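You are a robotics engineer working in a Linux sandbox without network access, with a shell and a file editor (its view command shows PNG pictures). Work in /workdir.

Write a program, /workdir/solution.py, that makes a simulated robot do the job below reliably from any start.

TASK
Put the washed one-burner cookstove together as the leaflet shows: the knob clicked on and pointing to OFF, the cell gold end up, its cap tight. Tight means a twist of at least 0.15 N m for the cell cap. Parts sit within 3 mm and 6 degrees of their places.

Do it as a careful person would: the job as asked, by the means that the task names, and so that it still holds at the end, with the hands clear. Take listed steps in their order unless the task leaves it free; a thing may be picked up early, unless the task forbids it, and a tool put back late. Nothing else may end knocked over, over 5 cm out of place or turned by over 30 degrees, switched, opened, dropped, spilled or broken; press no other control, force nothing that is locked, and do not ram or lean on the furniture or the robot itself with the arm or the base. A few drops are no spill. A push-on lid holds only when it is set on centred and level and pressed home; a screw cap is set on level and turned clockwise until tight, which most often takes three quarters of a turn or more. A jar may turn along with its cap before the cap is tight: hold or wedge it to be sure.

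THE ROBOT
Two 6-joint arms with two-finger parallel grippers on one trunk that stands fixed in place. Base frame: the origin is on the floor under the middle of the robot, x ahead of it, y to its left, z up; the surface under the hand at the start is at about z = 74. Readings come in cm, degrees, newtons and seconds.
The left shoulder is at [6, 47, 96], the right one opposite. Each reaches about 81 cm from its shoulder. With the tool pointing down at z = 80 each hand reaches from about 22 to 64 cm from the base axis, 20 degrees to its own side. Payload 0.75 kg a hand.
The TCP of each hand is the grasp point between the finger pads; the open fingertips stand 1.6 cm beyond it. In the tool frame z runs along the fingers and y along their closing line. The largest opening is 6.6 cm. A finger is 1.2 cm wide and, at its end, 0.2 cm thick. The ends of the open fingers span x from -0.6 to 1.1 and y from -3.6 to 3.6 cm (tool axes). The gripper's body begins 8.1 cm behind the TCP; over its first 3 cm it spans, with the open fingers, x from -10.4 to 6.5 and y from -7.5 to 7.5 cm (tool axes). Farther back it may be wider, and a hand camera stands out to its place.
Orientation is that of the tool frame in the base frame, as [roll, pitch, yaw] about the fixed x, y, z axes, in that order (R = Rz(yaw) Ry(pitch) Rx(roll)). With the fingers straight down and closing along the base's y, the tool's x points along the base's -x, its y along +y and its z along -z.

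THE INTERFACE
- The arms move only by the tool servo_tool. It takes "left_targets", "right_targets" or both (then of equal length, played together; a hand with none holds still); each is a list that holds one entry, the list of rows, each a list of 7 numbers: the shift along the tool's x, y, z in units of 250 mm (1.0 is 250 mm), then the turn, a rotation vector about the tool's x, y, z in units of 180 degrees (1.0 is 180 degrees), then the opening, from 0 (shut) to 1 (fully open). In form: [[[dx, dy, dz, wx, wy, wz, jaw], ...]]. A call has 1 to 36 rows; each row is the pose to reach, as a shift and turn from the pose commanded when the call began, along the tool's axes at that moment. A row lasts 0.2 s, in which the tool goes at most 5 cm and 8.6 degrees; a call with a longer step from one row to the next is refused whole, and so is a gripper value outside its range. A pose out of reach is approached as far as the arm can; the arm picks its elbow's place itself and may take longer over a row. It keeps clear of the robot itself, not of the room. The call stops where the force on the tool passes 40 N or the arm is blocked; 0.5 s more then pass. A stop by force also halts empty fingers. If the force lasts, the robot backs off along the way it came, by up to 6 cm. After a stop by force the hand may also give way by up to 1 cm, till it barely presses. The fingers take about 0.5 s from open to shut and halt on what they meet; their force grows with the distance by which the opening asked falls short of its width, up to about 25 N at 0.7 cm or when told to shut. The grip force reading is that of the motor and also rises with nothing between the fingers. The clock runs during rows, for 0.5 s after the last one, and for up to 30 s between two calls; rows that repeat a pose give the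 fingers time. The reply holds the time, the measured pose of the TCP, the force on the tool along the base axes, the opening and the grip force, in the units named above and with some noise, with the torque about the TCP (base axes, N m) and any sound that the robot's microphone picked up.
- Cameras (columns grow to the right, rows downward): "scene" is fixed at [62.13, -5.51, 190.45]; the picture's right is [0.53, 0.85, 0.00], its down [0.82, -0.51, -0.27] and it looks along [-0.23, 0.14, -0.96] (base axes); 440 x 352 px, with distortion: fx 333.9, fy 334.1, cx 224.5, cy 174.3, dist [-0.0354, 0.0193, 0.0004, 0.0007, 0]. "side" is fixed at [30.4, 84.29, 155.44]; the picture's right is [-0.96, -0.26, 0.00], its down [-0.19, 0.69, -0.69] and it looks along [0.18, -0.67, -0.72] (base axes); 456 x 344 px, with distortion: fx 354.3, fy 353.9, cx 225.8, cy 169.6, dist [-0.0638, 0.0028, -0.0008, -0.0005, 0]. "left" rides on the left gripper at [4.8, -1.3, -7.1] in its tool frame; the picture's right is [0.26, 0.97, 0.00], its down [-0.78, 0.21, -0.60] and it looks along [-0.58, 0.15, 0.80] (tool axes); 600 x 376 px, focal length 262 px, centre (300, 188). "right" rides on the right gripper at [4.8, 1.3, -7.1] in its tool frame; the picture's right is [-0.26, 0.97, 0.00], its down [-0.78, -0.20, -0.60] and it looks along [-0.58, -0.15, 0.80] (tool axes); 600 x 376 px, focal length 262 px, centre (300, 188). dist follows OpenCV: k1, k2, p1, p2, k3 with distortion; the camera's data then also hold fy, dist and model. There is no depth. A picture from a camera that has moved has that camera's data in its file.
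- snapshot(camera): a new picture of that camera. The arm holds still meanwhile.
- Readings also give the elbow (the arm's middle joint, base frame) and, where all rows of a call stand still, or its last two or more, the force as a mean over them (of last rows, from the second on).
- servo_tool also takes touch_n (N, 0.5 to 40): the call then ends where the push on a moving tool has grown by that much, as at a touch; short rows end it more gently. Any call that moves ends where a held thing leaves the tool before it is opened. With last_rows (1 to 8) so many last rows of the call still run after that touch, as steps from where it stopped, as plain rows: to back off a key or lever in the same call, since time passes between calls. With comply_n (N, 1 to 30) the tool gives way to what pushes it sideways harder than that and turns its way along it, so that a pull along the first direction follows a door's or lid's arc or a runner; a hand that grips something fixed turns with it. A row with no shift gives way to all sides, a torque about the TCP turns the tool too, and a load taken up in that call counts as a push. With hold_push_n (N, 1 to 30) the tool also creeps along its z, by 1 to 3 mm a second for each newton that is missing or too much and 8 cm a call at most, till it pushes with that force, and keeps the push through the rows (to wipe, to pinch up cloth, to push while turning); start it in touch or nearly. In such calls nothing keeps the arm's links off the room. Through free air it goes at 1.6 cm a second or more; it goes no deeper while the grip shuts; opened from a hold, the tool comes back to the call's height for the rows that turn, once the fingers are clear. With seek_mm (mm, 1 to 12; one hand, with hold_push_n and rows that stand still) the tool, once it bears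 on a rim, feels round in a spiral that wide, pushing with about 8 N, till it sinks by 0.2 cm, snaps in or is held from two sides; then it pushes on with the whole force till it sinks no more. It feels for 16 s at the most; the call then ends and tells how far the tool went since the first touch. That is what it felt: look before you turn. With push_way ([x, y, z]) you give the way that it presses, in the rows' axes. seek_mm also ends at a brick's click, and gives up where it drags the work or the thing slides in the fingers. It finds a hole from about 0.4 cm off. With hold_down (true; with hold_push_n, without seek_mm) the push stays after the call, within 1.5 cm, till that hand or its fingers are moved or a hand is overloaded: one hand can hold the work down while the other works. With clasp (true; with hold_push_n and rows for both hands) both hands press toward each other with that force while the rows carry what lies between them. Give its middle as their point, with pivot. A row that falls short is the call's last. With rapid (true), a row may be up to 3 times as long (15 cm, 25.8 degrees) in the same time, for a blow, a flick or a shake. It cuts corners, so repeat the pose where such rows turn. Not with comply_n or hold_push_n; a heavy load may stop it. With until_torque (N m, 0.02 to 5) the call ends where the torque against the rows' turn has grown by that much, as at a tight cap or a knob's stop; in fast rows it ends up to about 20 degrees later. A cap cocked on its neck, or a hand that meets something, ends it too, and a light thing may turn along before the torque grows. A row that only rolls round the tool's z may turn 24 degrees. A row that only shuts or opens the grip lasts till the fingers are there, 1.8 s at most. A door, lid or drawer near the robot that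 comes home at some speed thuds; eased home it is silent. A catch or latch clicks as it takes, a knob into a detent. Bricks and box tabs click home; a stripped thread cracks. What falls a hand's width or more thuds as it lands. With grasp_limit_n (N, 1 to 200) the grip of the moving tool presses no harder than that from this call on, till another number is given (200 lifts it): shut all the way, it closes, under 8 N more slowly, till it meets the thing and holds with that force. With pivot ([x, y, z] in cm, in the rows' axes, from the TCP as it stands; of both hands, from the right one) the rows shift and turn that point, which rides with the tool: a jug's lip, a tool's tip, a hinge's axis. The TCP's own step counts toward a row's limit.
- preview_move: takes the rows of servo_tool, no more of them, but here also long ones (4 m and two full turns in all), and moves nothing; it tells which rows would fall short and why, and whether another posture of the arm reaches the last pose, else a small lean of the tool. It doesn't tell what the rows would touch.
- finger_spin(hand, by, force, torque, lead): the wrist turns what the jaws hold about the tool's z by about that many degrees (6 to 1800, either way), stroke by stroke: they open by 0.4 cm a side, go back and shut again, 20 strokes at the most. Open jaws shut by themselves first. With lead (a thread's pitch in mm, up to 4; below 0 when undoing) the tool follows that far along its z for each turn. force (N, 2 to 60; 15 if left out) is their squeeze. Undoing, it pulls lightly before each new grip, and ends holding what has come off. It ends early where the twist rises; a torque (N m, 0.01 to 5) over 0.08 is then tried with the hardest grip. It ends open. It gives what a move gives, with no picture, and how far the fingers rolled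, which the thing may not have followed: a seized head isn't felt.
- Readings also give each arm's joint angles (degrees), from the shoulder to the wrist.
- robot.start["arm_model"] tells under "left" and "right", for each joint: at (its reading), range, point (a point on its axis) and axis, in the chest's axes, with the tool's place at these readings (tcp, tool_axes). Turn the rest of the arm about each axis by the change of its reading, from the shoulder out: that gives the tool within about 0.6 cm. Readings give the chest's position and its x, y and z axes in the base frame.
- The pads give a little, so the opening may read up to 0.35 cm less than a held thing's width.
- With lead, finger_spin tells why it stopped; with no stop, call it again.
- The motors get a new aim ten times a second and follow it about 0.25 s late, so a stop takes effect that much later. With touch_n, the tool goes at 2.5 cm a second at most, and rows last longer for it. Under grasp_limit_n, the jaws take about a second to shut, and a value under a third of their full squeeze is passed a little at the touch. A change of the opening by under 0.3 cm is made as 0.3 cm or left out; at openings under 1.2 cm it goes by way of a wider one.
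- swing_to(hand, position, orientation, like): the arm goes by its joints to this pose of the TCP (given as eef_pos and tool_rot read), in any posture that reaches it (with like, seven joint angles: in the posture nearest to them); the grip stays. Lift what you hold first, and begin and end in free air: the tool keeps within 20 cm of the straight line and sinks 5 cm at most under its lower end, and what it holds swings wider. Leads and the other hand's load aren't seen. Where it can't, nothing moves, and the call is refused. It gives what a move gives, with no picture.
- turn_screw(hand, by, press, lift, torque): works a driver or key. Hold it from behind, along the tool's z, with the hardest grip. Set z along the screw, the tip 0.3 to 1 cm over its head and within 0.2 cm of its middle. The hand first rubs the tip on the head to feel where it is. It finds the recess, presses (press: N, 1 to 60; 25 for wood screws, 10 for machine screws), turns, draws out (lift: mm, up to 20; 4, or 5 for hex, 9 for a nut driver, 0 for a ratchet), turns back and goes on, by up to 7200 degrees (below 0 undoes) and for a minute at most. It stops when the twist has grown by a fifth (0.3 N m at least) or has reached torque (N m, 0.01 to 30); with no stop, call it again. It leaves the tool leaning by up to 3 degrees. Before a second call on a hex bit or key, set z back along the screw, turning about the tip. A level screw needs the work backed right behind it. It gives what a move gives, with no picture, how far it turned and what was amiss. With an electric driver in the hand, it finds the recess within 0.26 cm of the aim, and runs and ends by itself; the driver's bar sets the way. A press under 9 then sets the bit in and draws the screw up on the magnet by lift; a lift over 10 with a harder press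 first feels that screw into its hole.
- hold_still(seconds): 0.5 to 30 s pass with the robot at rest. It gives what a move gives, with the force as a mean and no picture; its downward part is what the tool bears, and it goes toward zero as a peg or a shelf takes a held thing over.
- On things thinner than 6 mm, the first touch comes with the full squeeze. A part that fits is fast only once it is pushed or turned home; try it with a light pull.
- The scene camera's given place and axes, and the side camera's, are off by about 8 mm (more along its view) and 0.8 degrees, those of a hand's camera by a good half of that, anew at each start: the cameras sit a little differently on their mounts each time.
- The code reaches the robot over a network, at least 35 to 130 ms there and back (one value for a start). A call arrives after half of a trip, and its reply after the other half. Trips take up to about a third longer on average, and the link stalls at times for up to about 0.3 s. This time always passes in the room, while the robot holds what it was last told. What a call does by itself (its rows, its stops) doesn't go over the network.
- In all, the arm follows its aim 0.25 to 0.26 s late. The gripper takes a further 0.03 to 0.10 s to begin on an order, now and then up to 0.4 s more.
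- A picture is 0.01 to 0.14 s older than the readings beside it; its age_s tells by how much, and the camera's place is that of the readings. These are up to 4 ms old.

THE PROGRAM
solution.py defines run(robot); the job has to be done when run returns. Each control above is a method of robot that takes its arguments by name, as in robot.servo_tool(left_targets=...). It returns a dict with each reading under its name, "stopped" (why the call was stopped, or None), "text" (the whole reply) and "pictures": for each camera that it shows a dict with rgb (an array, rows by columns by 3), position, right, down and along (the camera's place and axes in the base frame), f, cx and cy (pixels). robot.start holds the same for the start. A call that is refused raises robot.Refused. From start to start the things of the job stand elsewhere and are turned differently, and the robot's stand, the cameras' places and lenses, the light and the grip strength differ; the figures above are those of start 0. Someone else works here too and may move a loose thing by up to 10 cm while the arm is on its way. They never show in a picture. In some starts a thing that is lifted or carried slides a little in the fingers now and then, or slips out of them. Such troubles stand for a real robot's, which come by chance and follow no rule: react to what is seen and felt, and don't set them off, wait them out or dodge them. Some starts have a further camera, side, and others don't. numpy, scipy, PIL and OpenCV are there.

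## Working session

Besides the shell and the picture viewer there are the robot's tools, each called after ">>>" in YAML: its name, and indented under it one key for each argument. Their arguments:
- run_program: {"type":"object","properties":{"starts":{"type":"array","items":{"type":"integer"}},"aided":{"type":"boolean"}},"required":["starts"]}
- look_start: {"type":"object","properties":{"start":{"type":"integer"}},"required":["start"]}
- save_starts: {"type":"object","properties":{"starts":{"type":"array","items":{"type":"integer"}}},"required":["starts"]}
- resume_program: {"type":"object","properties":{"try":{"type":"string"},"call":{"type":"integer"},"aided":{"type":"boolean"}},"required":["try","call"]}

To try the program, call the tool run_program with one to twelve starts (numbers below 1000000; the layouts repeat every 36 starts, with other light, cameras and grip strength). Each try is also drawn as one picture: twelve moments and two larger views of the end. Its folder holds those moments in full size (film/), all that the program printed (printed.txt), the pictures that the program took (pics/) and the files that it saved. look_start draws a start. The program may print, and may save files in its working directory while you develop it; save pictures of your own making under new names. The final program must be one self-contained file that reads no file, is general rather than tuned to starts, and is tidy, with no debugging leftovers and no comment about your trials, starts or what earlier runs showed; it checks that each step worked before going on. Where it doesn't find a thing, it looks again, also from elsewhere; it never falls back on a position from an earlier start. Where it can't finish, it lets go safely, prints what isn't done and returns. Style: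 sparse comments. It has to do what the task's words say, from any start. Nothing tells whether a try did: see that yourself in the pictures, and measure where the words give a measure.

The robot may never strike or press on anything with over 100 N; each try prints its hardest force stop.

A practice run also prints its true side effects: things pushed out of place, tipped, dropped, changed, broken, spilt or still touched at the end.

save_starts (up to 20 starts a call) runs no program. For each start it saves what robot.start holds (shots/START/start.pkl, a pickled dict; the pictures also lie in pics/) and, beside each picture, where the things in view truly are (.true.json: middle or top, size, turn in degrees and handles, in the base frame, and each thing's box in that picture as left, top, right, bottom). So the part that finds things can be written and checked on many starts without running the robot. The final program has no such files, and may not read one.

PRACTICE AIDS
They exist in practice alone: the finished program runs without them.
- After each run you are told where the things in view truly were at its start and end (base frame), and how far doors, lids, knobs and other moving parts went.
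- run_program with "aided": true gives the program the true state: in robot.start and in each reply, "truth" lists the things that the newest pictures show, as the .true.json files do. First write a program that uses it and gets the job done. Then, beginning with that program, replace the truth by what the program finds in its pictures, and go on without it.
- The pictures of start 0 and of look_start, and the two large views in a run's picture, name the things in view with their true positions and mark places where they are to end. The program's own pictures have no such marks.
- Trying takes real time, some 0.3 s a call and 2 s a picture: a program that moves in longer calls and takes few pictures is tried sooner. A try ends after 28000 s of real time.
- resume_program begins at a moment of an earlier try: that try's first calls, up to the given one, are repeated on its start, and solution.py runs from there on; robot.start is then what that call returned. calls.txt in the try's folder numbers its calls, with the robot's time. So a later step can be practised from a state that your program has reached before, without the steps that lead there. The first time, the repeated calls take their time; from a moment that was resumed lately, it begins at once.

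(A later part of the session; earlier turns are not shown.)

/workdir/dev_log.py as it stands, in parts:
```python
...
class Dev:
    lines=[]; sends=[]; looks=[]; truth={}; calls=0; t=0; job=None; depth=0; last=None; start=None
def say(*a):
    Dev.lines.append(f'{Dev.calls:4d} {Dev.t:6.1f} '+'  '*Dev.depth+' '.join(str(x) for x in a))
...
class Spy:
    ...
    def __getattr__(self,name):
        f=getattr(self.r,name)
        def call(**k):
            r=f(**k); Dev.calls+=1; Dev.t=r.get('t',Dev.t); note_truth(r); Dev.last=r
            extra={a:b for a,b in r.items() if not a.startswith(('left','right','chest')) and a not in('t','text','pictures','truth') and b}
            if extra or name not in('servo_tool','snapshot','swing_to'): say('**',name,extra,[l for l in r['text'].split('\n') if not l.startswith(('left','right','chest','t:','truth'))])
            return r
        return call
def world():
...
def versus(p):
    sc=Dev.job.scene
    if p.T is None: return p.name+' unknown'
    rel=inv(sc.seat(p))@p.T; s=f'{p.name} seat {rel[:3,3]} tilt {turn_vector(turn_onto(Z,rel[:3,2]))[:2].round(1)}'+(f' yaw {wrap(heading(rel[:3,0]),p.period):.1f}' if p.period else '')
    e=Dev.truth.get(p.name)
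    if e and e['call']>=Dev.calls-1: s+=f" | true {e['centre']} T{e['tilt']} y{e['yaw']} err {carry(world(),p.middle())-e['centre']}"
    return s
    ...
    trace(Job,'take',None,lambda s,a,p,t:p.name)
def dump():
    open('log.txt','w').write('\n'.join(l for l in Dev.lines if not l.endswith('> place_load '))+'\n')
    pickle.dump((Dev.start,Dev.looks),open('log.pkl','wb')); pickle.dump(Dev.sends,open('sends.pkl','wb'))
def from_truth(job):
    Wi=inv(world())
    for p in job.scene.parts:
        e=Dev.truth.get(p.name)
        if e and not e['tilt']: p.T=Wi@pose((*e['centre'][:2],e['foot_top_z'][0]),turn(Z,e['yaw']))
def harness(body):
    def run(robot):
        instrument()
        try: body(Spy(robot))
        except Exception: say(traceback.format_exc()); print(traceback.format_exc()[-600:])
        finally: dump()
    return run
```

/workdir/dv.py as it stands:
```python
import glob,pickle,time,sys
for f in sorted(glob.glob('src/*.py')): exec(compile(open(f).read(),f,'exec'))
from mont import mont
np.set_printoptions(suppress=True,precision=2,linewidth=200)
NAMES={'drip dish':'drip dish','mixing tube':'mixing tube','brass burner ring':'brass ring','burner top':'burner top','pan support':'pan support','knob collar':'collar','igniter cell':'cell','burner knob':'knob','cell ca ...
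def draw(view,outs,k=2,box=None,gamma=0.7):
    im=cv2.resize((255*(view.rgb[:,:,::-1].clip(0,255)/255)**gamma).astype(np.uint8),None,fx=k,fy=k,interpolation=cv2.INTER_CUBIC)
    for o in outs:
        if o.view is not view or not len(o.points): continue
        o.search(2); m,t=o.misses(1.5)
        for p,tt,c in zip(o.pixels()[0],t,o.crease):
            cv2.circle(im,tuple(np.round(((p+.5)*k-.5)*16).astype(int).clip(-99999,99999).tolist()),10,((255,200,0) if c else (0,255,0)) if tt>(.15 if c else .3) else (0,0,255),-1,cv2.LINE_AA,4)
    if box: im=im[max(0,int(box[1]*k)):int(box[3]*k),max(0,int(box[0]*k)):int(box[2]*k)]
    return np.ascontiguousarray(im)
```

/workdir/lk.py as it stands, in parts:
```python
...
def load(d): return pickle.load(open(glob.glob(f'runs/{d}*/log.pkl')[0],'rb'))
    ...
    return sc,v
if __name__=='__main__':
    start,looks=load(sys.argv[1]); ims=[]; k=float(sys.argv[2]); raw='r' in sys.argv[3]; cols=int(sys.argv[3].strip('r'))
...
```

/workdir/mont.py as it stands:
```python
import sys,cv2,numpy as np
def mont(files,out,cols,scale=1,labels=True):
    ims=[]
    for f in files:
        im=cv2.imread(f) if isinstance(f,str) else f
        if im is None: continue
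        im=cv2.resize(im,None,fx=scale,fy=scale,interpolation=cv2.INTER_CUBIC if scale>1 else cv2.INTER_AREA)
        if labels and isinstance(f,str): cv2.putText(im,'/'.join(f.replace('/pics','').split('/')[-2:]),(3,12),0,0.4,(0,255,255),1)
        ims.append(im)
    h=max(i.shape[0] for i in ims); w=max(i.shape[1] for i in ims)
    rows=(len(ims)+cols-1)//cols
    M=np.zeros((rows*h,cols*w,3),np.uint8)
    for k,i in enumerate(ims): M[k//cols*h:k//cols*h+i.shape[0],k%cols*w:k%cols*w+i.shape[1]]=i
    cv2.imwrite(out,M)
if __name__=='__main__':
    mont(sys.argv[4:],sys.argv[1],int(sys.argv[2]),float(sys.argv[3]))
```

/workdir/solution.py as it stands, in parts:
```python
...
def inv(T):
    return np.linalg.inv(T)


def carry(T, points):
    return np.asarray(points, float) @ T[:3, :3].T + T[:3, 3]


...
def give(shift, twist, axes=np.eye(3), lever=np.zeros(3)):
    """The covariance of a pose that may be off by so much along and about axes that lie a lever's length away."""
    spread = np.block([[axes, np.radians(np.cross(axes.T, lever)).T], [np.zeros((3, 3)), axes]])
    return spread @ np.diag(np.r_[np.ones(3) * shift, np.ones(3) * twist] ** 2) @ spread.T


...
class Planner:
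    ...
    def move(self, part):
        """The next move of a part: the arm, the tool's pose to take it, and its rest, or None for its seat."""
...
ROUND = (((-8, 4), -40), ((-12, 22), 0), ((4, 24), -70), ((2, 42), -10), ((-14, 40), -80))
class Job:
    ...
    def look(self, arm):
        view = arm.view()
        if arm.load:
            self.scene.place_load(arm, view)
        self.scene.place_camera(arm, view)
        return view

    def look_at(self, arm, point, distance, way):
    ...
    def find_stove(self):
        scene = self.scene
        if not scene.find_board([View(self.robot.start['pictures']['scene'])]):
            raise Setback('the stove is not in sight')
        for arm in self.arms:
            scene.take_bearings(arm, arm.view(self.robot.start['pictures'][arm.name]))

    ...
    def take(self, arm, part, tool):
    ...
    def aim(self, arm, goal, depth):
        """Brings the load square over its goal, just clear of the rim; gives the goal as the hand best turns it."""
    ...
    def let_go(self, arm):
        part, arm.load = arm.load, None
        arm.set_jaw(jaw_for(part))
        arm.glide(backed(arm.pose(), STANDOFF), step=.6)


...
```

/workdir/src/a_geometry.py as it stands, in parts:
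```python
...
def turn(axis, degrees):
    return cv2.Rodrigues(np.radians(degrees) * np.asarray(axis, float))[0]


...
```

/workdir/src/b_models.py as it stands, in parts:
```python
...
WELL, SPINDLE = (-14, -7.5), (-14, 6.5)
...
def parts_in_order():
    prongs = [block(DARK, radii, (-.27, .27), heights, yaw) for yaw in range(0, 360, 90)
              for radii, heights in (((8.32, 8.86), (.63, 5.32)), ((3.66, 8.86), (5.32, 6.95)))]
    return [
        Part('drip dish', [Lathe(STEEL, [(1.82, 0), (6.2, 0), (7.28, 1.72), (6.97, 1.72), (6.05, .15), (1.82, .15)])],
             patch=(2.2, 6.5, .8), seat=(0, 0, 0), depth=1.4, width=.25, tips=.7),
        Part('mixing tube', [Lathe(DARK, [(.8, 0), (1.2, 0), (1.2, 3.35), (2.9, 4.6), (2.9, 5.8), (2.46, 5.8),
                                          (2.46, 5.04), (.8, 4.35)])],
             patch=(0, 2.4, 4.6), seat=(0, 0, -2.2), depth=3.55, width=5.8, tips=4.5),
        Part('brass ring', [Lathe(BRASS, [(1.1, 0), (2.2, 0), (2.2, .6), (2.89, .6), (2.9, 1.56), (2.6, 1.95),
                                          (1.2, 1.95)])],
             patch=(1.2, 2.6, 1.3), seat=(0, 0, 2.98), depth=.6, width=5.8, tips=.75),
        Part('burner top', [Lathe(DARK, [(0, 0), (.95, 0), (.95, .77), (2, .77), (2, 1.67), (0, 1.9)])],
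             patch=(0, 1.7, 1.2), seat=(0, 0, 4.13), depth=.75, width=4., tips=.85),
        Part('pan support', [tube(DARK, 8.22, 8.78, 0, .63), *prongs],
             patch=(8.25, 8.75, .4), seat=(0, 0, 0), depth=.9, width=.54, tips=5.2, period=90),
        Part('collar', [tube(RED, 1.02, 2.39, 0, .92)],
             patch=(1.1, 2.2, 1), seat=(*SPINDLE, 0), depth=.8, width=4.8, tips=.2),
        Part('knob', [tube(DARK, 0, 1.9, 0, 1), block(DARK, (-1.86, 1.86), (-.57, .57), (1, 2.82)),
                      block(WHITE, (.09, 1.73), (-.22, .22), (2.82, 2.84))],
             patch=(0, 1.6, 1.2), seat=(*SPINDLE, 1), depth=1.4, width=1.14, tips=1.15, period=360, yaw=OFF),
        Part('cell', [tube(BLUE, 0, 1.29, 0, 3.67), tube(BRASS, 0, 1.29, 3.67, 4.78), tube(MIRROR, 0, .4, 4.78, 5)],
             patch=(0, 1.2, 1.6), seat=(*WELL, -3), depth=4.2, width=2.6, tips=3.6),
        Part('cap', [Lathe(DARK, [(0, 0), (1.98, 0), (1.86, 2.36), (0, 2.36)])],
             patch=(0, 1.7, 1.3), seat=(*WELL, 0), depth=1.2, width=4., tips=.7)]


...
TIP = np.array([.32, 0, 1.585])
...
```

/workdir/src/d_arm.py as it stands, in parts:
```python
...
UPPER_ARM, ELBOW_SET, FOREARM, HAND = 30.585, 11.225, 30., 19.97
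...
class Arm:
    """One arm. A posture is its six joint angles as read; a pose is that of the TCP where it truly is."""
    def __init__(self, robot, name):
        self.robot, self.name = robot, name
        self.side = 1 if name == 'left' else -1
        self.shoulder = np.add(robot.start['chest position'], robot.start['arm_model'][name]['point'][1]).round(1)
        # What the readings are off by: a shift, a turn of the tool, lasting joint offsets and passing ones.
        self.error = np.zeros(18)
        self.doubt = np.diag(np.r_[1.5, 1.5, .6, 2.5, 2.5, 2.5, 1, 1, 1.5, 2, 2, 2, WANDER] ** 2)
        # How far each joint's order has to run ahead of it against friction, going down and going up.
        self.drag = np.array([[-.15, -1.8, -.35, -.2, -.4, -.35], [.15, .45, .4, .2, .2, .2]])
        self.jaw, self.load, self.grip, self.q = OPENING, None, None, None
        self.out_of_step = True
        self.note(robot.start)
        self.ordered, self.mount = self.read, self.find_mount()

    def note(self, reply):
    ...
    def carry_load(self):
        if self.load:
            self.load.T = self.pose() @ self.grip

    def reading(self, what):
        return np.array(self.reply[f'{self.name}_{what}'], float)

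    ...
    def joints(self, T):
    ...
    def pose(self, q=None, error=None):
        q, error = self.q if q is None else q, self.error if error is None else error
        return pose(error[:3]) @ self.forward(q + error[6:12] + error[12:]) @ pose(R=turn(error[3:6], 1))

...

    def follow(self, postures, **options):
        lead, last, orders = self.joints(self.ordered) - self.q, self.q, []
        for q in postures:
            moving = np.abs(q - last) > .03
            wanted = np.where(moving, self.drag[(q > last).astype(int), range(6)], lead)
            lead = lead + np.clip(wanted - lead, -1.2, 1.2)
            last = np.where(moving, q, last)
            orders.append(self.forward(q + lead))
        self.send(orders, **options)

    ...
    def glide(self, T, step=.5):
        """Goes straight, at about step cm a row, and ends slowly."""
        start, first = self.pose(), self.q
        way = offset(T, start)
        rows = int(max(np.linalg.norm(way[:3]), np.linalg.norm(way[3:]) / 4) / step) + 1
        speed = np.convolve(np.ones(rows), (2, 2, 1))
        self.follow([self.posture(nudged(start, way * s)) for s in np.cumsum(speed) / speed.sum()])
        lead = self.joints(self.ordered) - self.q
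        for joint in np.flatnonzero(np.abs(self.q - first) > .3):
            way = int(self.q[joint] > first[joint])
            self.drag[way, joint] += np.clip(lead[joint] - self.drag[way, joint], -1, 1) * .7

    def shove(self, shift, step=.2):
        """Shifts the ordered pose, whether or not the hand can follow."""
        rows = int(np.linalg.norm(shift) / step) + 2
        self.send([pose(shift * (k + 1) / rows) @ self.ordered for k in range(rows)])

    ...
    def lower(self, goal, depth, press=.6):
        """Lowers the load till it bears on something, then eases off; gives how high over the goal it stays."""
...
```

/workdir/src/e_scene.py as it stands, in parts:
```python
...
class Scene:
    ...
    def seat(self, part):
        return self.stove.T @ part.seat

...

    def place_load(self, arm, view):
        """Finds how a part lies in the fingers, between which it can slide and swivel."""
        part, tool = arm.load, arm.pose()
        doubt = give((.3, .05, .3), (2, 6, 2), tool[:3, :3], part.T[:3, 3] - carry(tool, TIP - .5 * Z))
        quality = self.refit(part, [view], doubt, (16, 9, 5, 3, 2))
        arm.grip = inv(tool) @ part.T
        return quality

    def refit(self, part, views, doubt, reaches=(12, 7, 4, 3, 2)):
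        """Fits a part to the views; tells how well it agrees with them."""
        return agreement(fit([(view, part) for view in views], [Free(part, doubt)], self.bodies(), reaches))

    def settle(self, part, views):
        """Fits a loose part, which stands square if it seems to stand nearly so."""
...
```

```bash
cd /workdir && cat > fr.py <<'E'
from dv import *
def levers(q):
    fore=turn(Y,q[1]+q[2]); R4=fore@turn(Z,q[3]); R=R4@turn(Y,q[4])@turn(Z,q[5])
    u=np.sin(np.radians(q[1]+ELBOW_SET)); f=fore[0,2]; h=R[0,2]
    tq=np.cross(R[:,2],-Z)
    return np.array([0,u+.45*f+.08*h,f+.18*h,tq@fore[:,2],tq@R4[:,1],np.cross(-R[:,0],-Z)@R[:,2]])
def plot(pts,w=520,h=400):
    im=np.full((h,w,3),255,np.uint8); P=np.array([p[:2] for p in pts]); lo,hi=P.min(0),P.max(0); lo,hi=lo-.08*(hi-lo)-1e-3,hi+.08*(hi-lo)+1e-3
    f=lambda x,y:(int((x-lo[0])/(hi[0]-lo[0])*w),int(h-(y-lo[1])/(hi[1]-lo[1])*h))
    for k in (0,1):
        st=10**np.floor(np.log10((hi[k]-lo[k])/3)); st*=5 if (hi[k]-lo[k])/st>20 else 2 if (hi[k]-lo[k])/st>9 else 1
        for v in np.arange(np.ceil(lo[k]/st)*st,hi[k],st):
            a,b=(f(v,lo[1]),f(v,hi[1])) if k==0 else (f(lo[0],v),f(hi[0],v)); cv2.line(im,a,b,(220,220,220)); cv2.putText(im,f'{round(v,3):g}',(a[0]+2,a[1]-3),0,.4,(0,0,0))
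    for x,y,c,m in pts: cv2.drawMarker(im,f(x,y),c,m,7)
    return cv2.rectangle(im,(0,0),(w-1,h-1),(0,0,0))
if __name__=='__main__':
  pts=[[] for _ in range(6)]
  for k,d in enumerate(sys.argv[1:]):
    for s in pickle.load(open(glob.glob(f'runs/{d}*/sends.pkl')[0],'rb')):
        if 'follow' not in s['by']: continue
        o=s['orders']; dq=s['q']-s['q0']; last=o[-1]-o[max(0,len(o)-5)]; lead=o[-1]-s['q']; L=levers(s['q'])
        for j in range(6):
            if abs(dq[j])>.3 and dq[j]*last[j]>0 and abs(last[j])>.1:
                pts[j].append((L[j] if j else L[1],lead[j],((0,0,255) if dq[j]>0 else (255,0,0)) if 'glide' in s['by'] else ((0,160,255) if dq[j]>0 else (200,200,0)),(2*k+(s['arm']=='left'))%7))
  mont([plot(p) for p in pts],'v/a.png',3)
E
python3 fr.py 016 && echo ok
```

```text
ok
```

View /workdir/v/a.png

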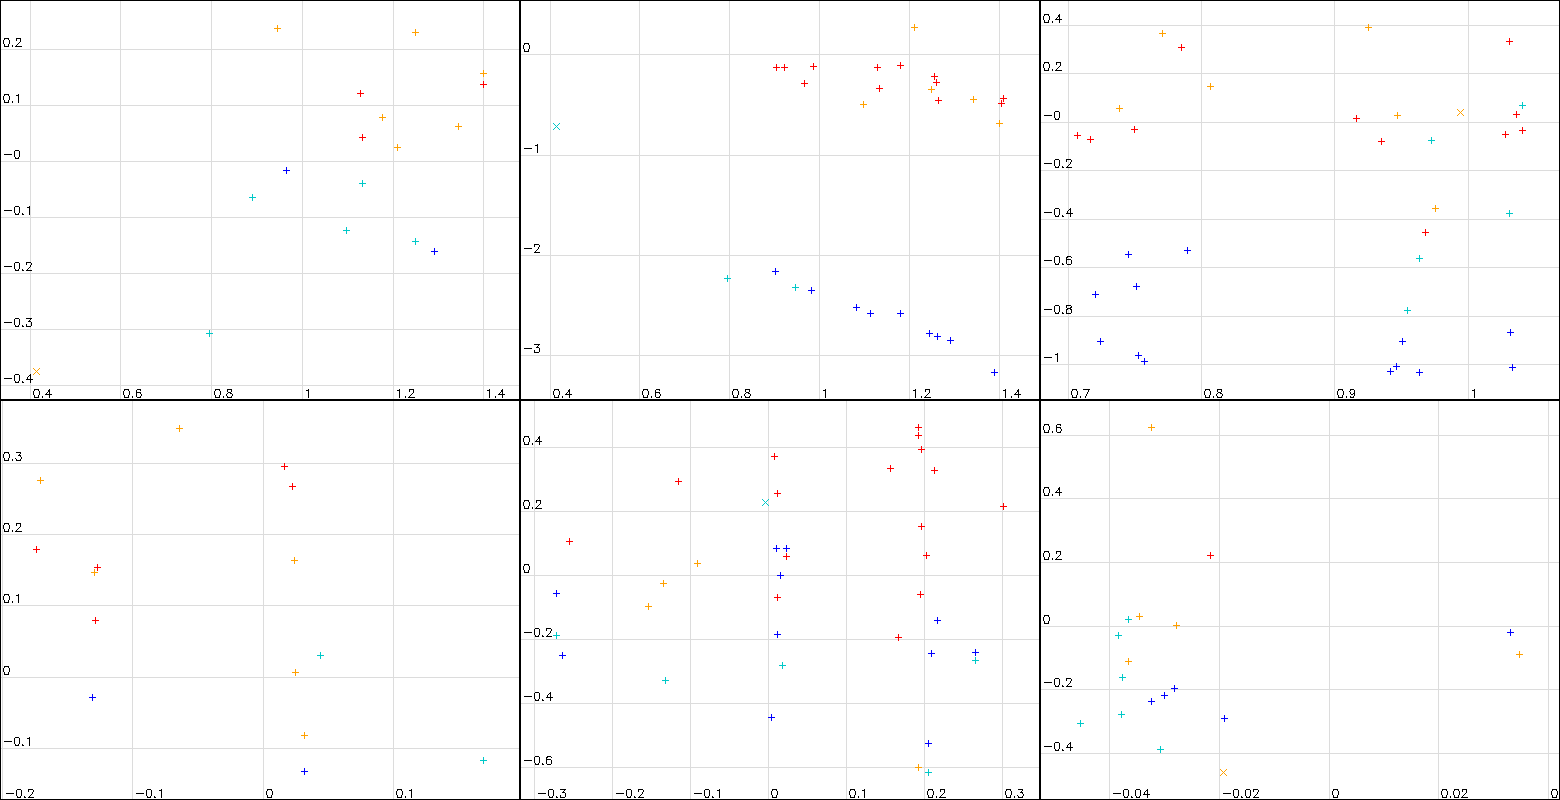

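```bash
cd /workdir && sed -n 70,78p runs/016_start1/calls.txt | cut -c1-300; grep -n "^  7[2-5]" runs/016_start1/log.txt | cut -c1-200; python3 -c "
import pickle
s,l=pickle.load(open('runs/016_start1/log.pkl','rb')); print(list(s)); print(s['text'][:1500])"
```

```text
70 95.2 s snapshot
71 96.7 s servo_tool
72 97.9 s servo_tool
73 98.0 s snapshot
74 99.5 s servo_tool
75 101.7 s servo_tool
76 101.7 s snapshot
77 107.3 s servo_tool
78 108.5 s servo_tool
103:  72   97.9 shove [0.   0.   0.39] lag [0.26 0.24 0.8 ] F [-3. -6.  9.] w 1.24 load [-0.21  0.17  1.13]
104:  73   97.9 place_load 0.84 grip moved [-0.05 -0.01 -0.05  0.49 -2.1   0.52]
105:  73   97.9 look #17 right q [ 52.  48.  54.  12.  60. 137.] cam 0.82 [-0.02 -0.01  0.01 -0.    0.03 -0.01] knob seat [-0.13  0.14  1.16] tilt [-0.7 -1.7] yaw -0.7 | true [41.4, 4.7, 85.8] T2 y-91
106:  74   99.5 set_jaw 2.6 lag [0.2  0.32 0.83] F [-5. -7.  0.] w 2.64
107:  75  101.7 glide miss [-0.05  0.04 -0.23 -0.16 -0.01  0.  ] lag [0.24 0.06 3.04] F [10. 13. -0.] w 2.64
['stopped', 'text', 't', 'left_eef_pos', 'left_tool_rot', 'left_wrist_force', 'left_moment', 'left_gripper_width', 'left_gripper_force', 'left_joint angles', 'left_elbow', 'right_eef_pos', 'right_tool_rot', 'right_wrist_force', 'right_moment', 'right_gripper_width', 'right_gripper_force', 'right_joint angles', 'right_elbow', 'chest position', 'chest axes', 'truth', 'pictures', 'arm_model']
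t: 0.0
left_eef_pos: [34.27, 9.07, 104.07]
left_tool_rot: [179.3, -0.5, 180.0]
left_wrist_force: [-0.6, 0.1, -0.4]
left_moment: [0.0, 0.04, -0.03]
left_gripper_width: 6.6
left_gripper_force: 0.1
left_joint angles: [53.3, 24.3, 0.0, 59.6, 0.0, 96.9, 53.3]
left_elbow: [16.61, 32.7, 120.92]
right_eef_pos: [38.92, -23.41, 104.0]
right_tool_rot: [-179.4, -0.6, 180.0]
right_wrist_force: [0.2, -0.4, -0.5]
right_moment: [-0.02, -0.05, 0.0]
right_gripper_width: 6.6
right_gripper_force: 0.0
right_joint angles: [35.7, 9.5, 0.0, 81.8, -0.1, 89.7, 35.6]
right_elbow: [14.82, -40.72, 124.59]
chest position: [-0.01, -0.0, 96.01]
chest axes: [[1.0, 0.0, 0.0], [0.0, 1.0, 0.0], [0.0, 0.0, 1.0]]
```

```bash
cd /workdir && python3 - <<'E'
s=open('src/d_arm.py').read()
s=s.replace("""        # How far each joint's order has to run ahead of it against friction, going down and going up.
        self.drag = np.array([[-.15, -1.8, -.35, -.2, -.4, -.35], [.15, .45, .4, .2, .2, .2]])
""","""        self.friction = np.array([[-.15, -.3, -.2, -.15, -.3, -.25], [.15, .5, .35, .2, .25, .2]])
""")
s=s.replace('''    def follow(self''','''    def drag(self, q, rising):
        """How far each joint's order has to run ahead of it, against its friction and the arm's weight."""
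        upper, forearm = np.sin(np.radians([q[1] + ELBOW_SET, q[1] + q[2]]))
        weight = np.array([0, upper + .45 * forearm, .36 * forearm, 0, 0, 0])
        return np.where(rising, self.friction[1] - .65 * weight, self.friction[0] - 1.95 * weight)

    def follow(self''').replace("self.drag[(q > last).astype(int), range(6)]","self.drag(q, q > last)")
s=s.replace("""        lead = self.joints(self.ordered) - self.q
        for joint in np.flatnonzero(np.abs(self.q - first) > .3):
            way = int(self.q[joint] > first[joint])
            self.drag[way, joint] += np.clip(lead[joint] - self.drag[way, joint], -1, 1) * .7
""","""        rising = self.q > first
        surprise = self.joints(self.ordered) - self.q - self.drag(self.q, rising)
        self.friction[rising.astype(int), range(6)] += np.clip(surprise, -.6, .6) * .4 * (abs(self.q - first) > .3)
""")
open('src/d_arm.py','w').write(s)
s=open('src/b_models.py').read()
s=s.replace("[(0, 0), (1.98, 0), (1.86, 2.36), (0, 2.36)]","[(0, 0), (2.01, 0), (2.01, 1.9), (1.8, 2.36), (0, 2.36)]").replace("seat=(*WELL, 0), depth=1.2","seat=(*WELL, .6), depth=1.6")
s=s.replace("seat=(*WELL, -3), depth=4.2, width=2.6, tips=3.6","seat=(*WELL, -2.8), depth=4, width=2.6, tips=3.75").replace("width=1.14","width=1.25")
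open('src/b_models.py','w').write(s)
s=open('src/e_scene.py').read()
a=s.index("    def place_load"); b=s.index("    def refit")
s=s[:a]+'''    def place_load(self, arm, view):
        """Finds how a part lies in the fingers: as it did, unless it shows that it has slid or swivelled."""
        part, tool, trials = arm.load, arm.pose(), []
        for slide, reaches, bias in ((.15, (6, 3, 2), .07), (1, (20, 10, 5, 3, 2), 0)):
            arm.carry_load()
            doubt = give((.4 * slide, .05, .4 * slide), np.array([2, 6, 2]) * slide, tool[:3, :3],
                         part.T[:3, 3] - carry(tool, TIP - .5 * Z))
            trials.append((self.refit(part, [view], doubt, reaches) + bias, inv(tool) @ part.T))
        quality, arm.grip = max(trials, key=lambda trial: trial[0])
        arm.carry_load()
        return quality

'''+s[b:]
open('src/e_scene.py','w').write(s)
s=open('dev_log.py').read()
s=s.replace("""            if extra or name not in('servo_tool','snapshot','swing_to'): say('**',name,extra,[l for l in r['text'].split('\\n') if not l.startswith(('left','right','chest','t:','truth'))])
""","""            text=[l for l in r['text'].split('\\n') if l and not l.startswith(('left_','right_','chest','t:','truth'))]
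            if name!='snapshot' and (extra or text): say('**',name,extra,text)
""")
s=s.replace("""        def call(**k):
""","""        def call(**k):
            if Dev.job and hasattr(Dev.job,'planner'): Dev.states[Dev.calls]=save_state(Dev.job)
""").replace("lines=[]; sends","states={}; lines=[]; sends")
s=s.replace("def dump():\n","""def save_state(job):
    sc=job.scene; plain=lambda o:{k:v for k,v in o.__dict__.items() if k in('T','fitted','done','error','doubt','friction','jaw','grip','ordered','mount','out_of_step','clicked','tight')}
    return pickle.dumps(([plain(o) for o in (job,*job.arms,sc.board,sc.stove,sc.bench,sc.leaflet,*sc.parts)],[a.load and a.load.name for a in job.arms],Dev.truth,Dev.calls))
def resume(robot,blob):
    things,loads,Dev.truth,Dev.calls=pickle.loads(bytes.fromhex(blob)); Arm.find_mount=lambda s:None
    job=Job(robot); sc=job.scene
    for o,d in zip((job,*job.arms,sc.board,sc.stove,sc.bench,sc.leaflet,*sc.parts),things): o.__dict__.update(d)
    for a,l in zip(job.arms,loads): a.load=l and [p for p in sc.parts if p.name==l][0]
    return job
def dump():
    pickle.dump(Dev.states,open('states.pkl','wb'))
""")
open('dev_log.py','w').write(s)
E
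cat > mk.py <<'E'
import sys,glob,pickle
s=''.join(open(f).read() for f in sorted(glob.glob('src/*.py')))+open('dev_log.py').read()
if len(sys.argv)>2: s+="STATE='%s'\n"%pickle.load(open(glob.glob(f'runs/{sys.argv[2]}*/states.pkl')[0],'rb'))[int(sys.argv[3])].hex()
s+=open(sys.argv[1]).read(); compile(s,'s','exec'); open('solution.py','w').write(s)
E
cat > dev_a.py <<'E'
def body(robot):
    job=Job(robot); job.find_stove(); sc=job.scene
    for arm in job.arms[1:]:
        for (x,y),way in ROUND[:3]: job.look_at(arm,carry(sc.board.T,(x,y*arm.side,1)),19,way*arm.side)
    robot.snapshot(camera='scene')
    from_truth(job)
    for part in sc.parts[5:]:
        arm,tool,rest=job.planner.move(part)
        job.take(arm,part,tool)
        goal=job.aim(arm,sc.seat(part),part.depth)
        arm.lower(goal[:3,3],part.depth); job.look(arm)
        if part.name=='knob':
            for k in range(12):
                arm.shove(-.4*Z)
                if k%2: job.look(arm)
                if arm.reading('wrist_force')[2]>30 or 'click' in arm.reply['text']: break
            arm.shove(Z*(.8-(arm.ordered-arm.read)[2,3])); job.look(arm)
        if part.name=='cap':
            arm.shove(-.3*Z)
            for k in range(5):
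                r=robot.finger_spin(hand=arm.name,by=180,force=15,torque=.2,lead=3); arm.note(r); arm.load=None; job.look(arm); say(versus(part))
            return
        job.let_go(arm)
        part.T=sc.seat(part)
        q=sc.refit(part,[job.look(arm)],give((.2,.2,.01),(.1,.1,3)),(8,4,3,2))
        say('DONE',round(q,2),versus(part)); part.fitted=True
run=harness(body)
E
python3 mk.py dev_a.py
```

```text
(no output)
```

>>> run_program:
  starts: [4]
  aided: true

```text
start 4: the program ran to its end; ended at 379 s after 136 calls; force stops 0; side effects: gs body is still touched; picture: runs/017_start4/film.png
truly, at the start (base frame, cm): drip dish middle [59.6, -34.1, 76.0], turned 85.0 degrees; mixing tube middle [39.0, 12.5, 78.1], turned -90.0 degrees; brass burner ring middle [34.4, 27.2, 76.2], turned 48.0 degrees; burner top middle [43.0, 32.1, 76.1], turned 74.0 degrees; pan support middle [55.5, 19.0, 78.7], turned -90.0 degrees; knob collar middle [43.5, -27.0, 76.3], turned -90.0 degrees; igniter cell middle [36.1, -36.0, 77.7], turned 117.0 degrees; burner knob middle [45.8, -35.8, 76.6], turned 3.0 degrees; cell cap middle [33.6, -29.3, 76.4], turned 81.0 degrees; one-burner stove body middle [51.2, -8.2, 79.9], turned -90.0 degrees; burner parts board middle [50.0, -7.0, 75.7], turned -90.0 degrees
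truly, at the end (base frame, cm): drip dish middle [59.6, -34.1, 76.0], turned 85.0 degrees; mixing tube middle [39.0, 12.5, 78.1], turned -90.0 degrees; brass burner ring middle [34.4, 27.2, 76.2], turned 48.0 degrees; burner top middle [43.0, 32.1, 76.1], turned 74.0 degrees; pan support middle [55.5, 19.0, 78.7], turned -90.0 degrees; knob collar middle [40.6, -1.3, 82.6], turned -85.0 degrees; igniter cell middle [41.0, -15.3, 81.9], turned 146.0 degrees; burner knob middle [40.6, -1.3, 84.7], turned -88.0 degrees; cell cap middle [41.0, -15.3, 83.6], turned 152.0 degrees; one-burner stove body middle [50.8, -8.8, 79.9], turned -88.0 degrees; burner parts board middle [50.0, -7.0, 75.7], turned -90.0 degrees
```

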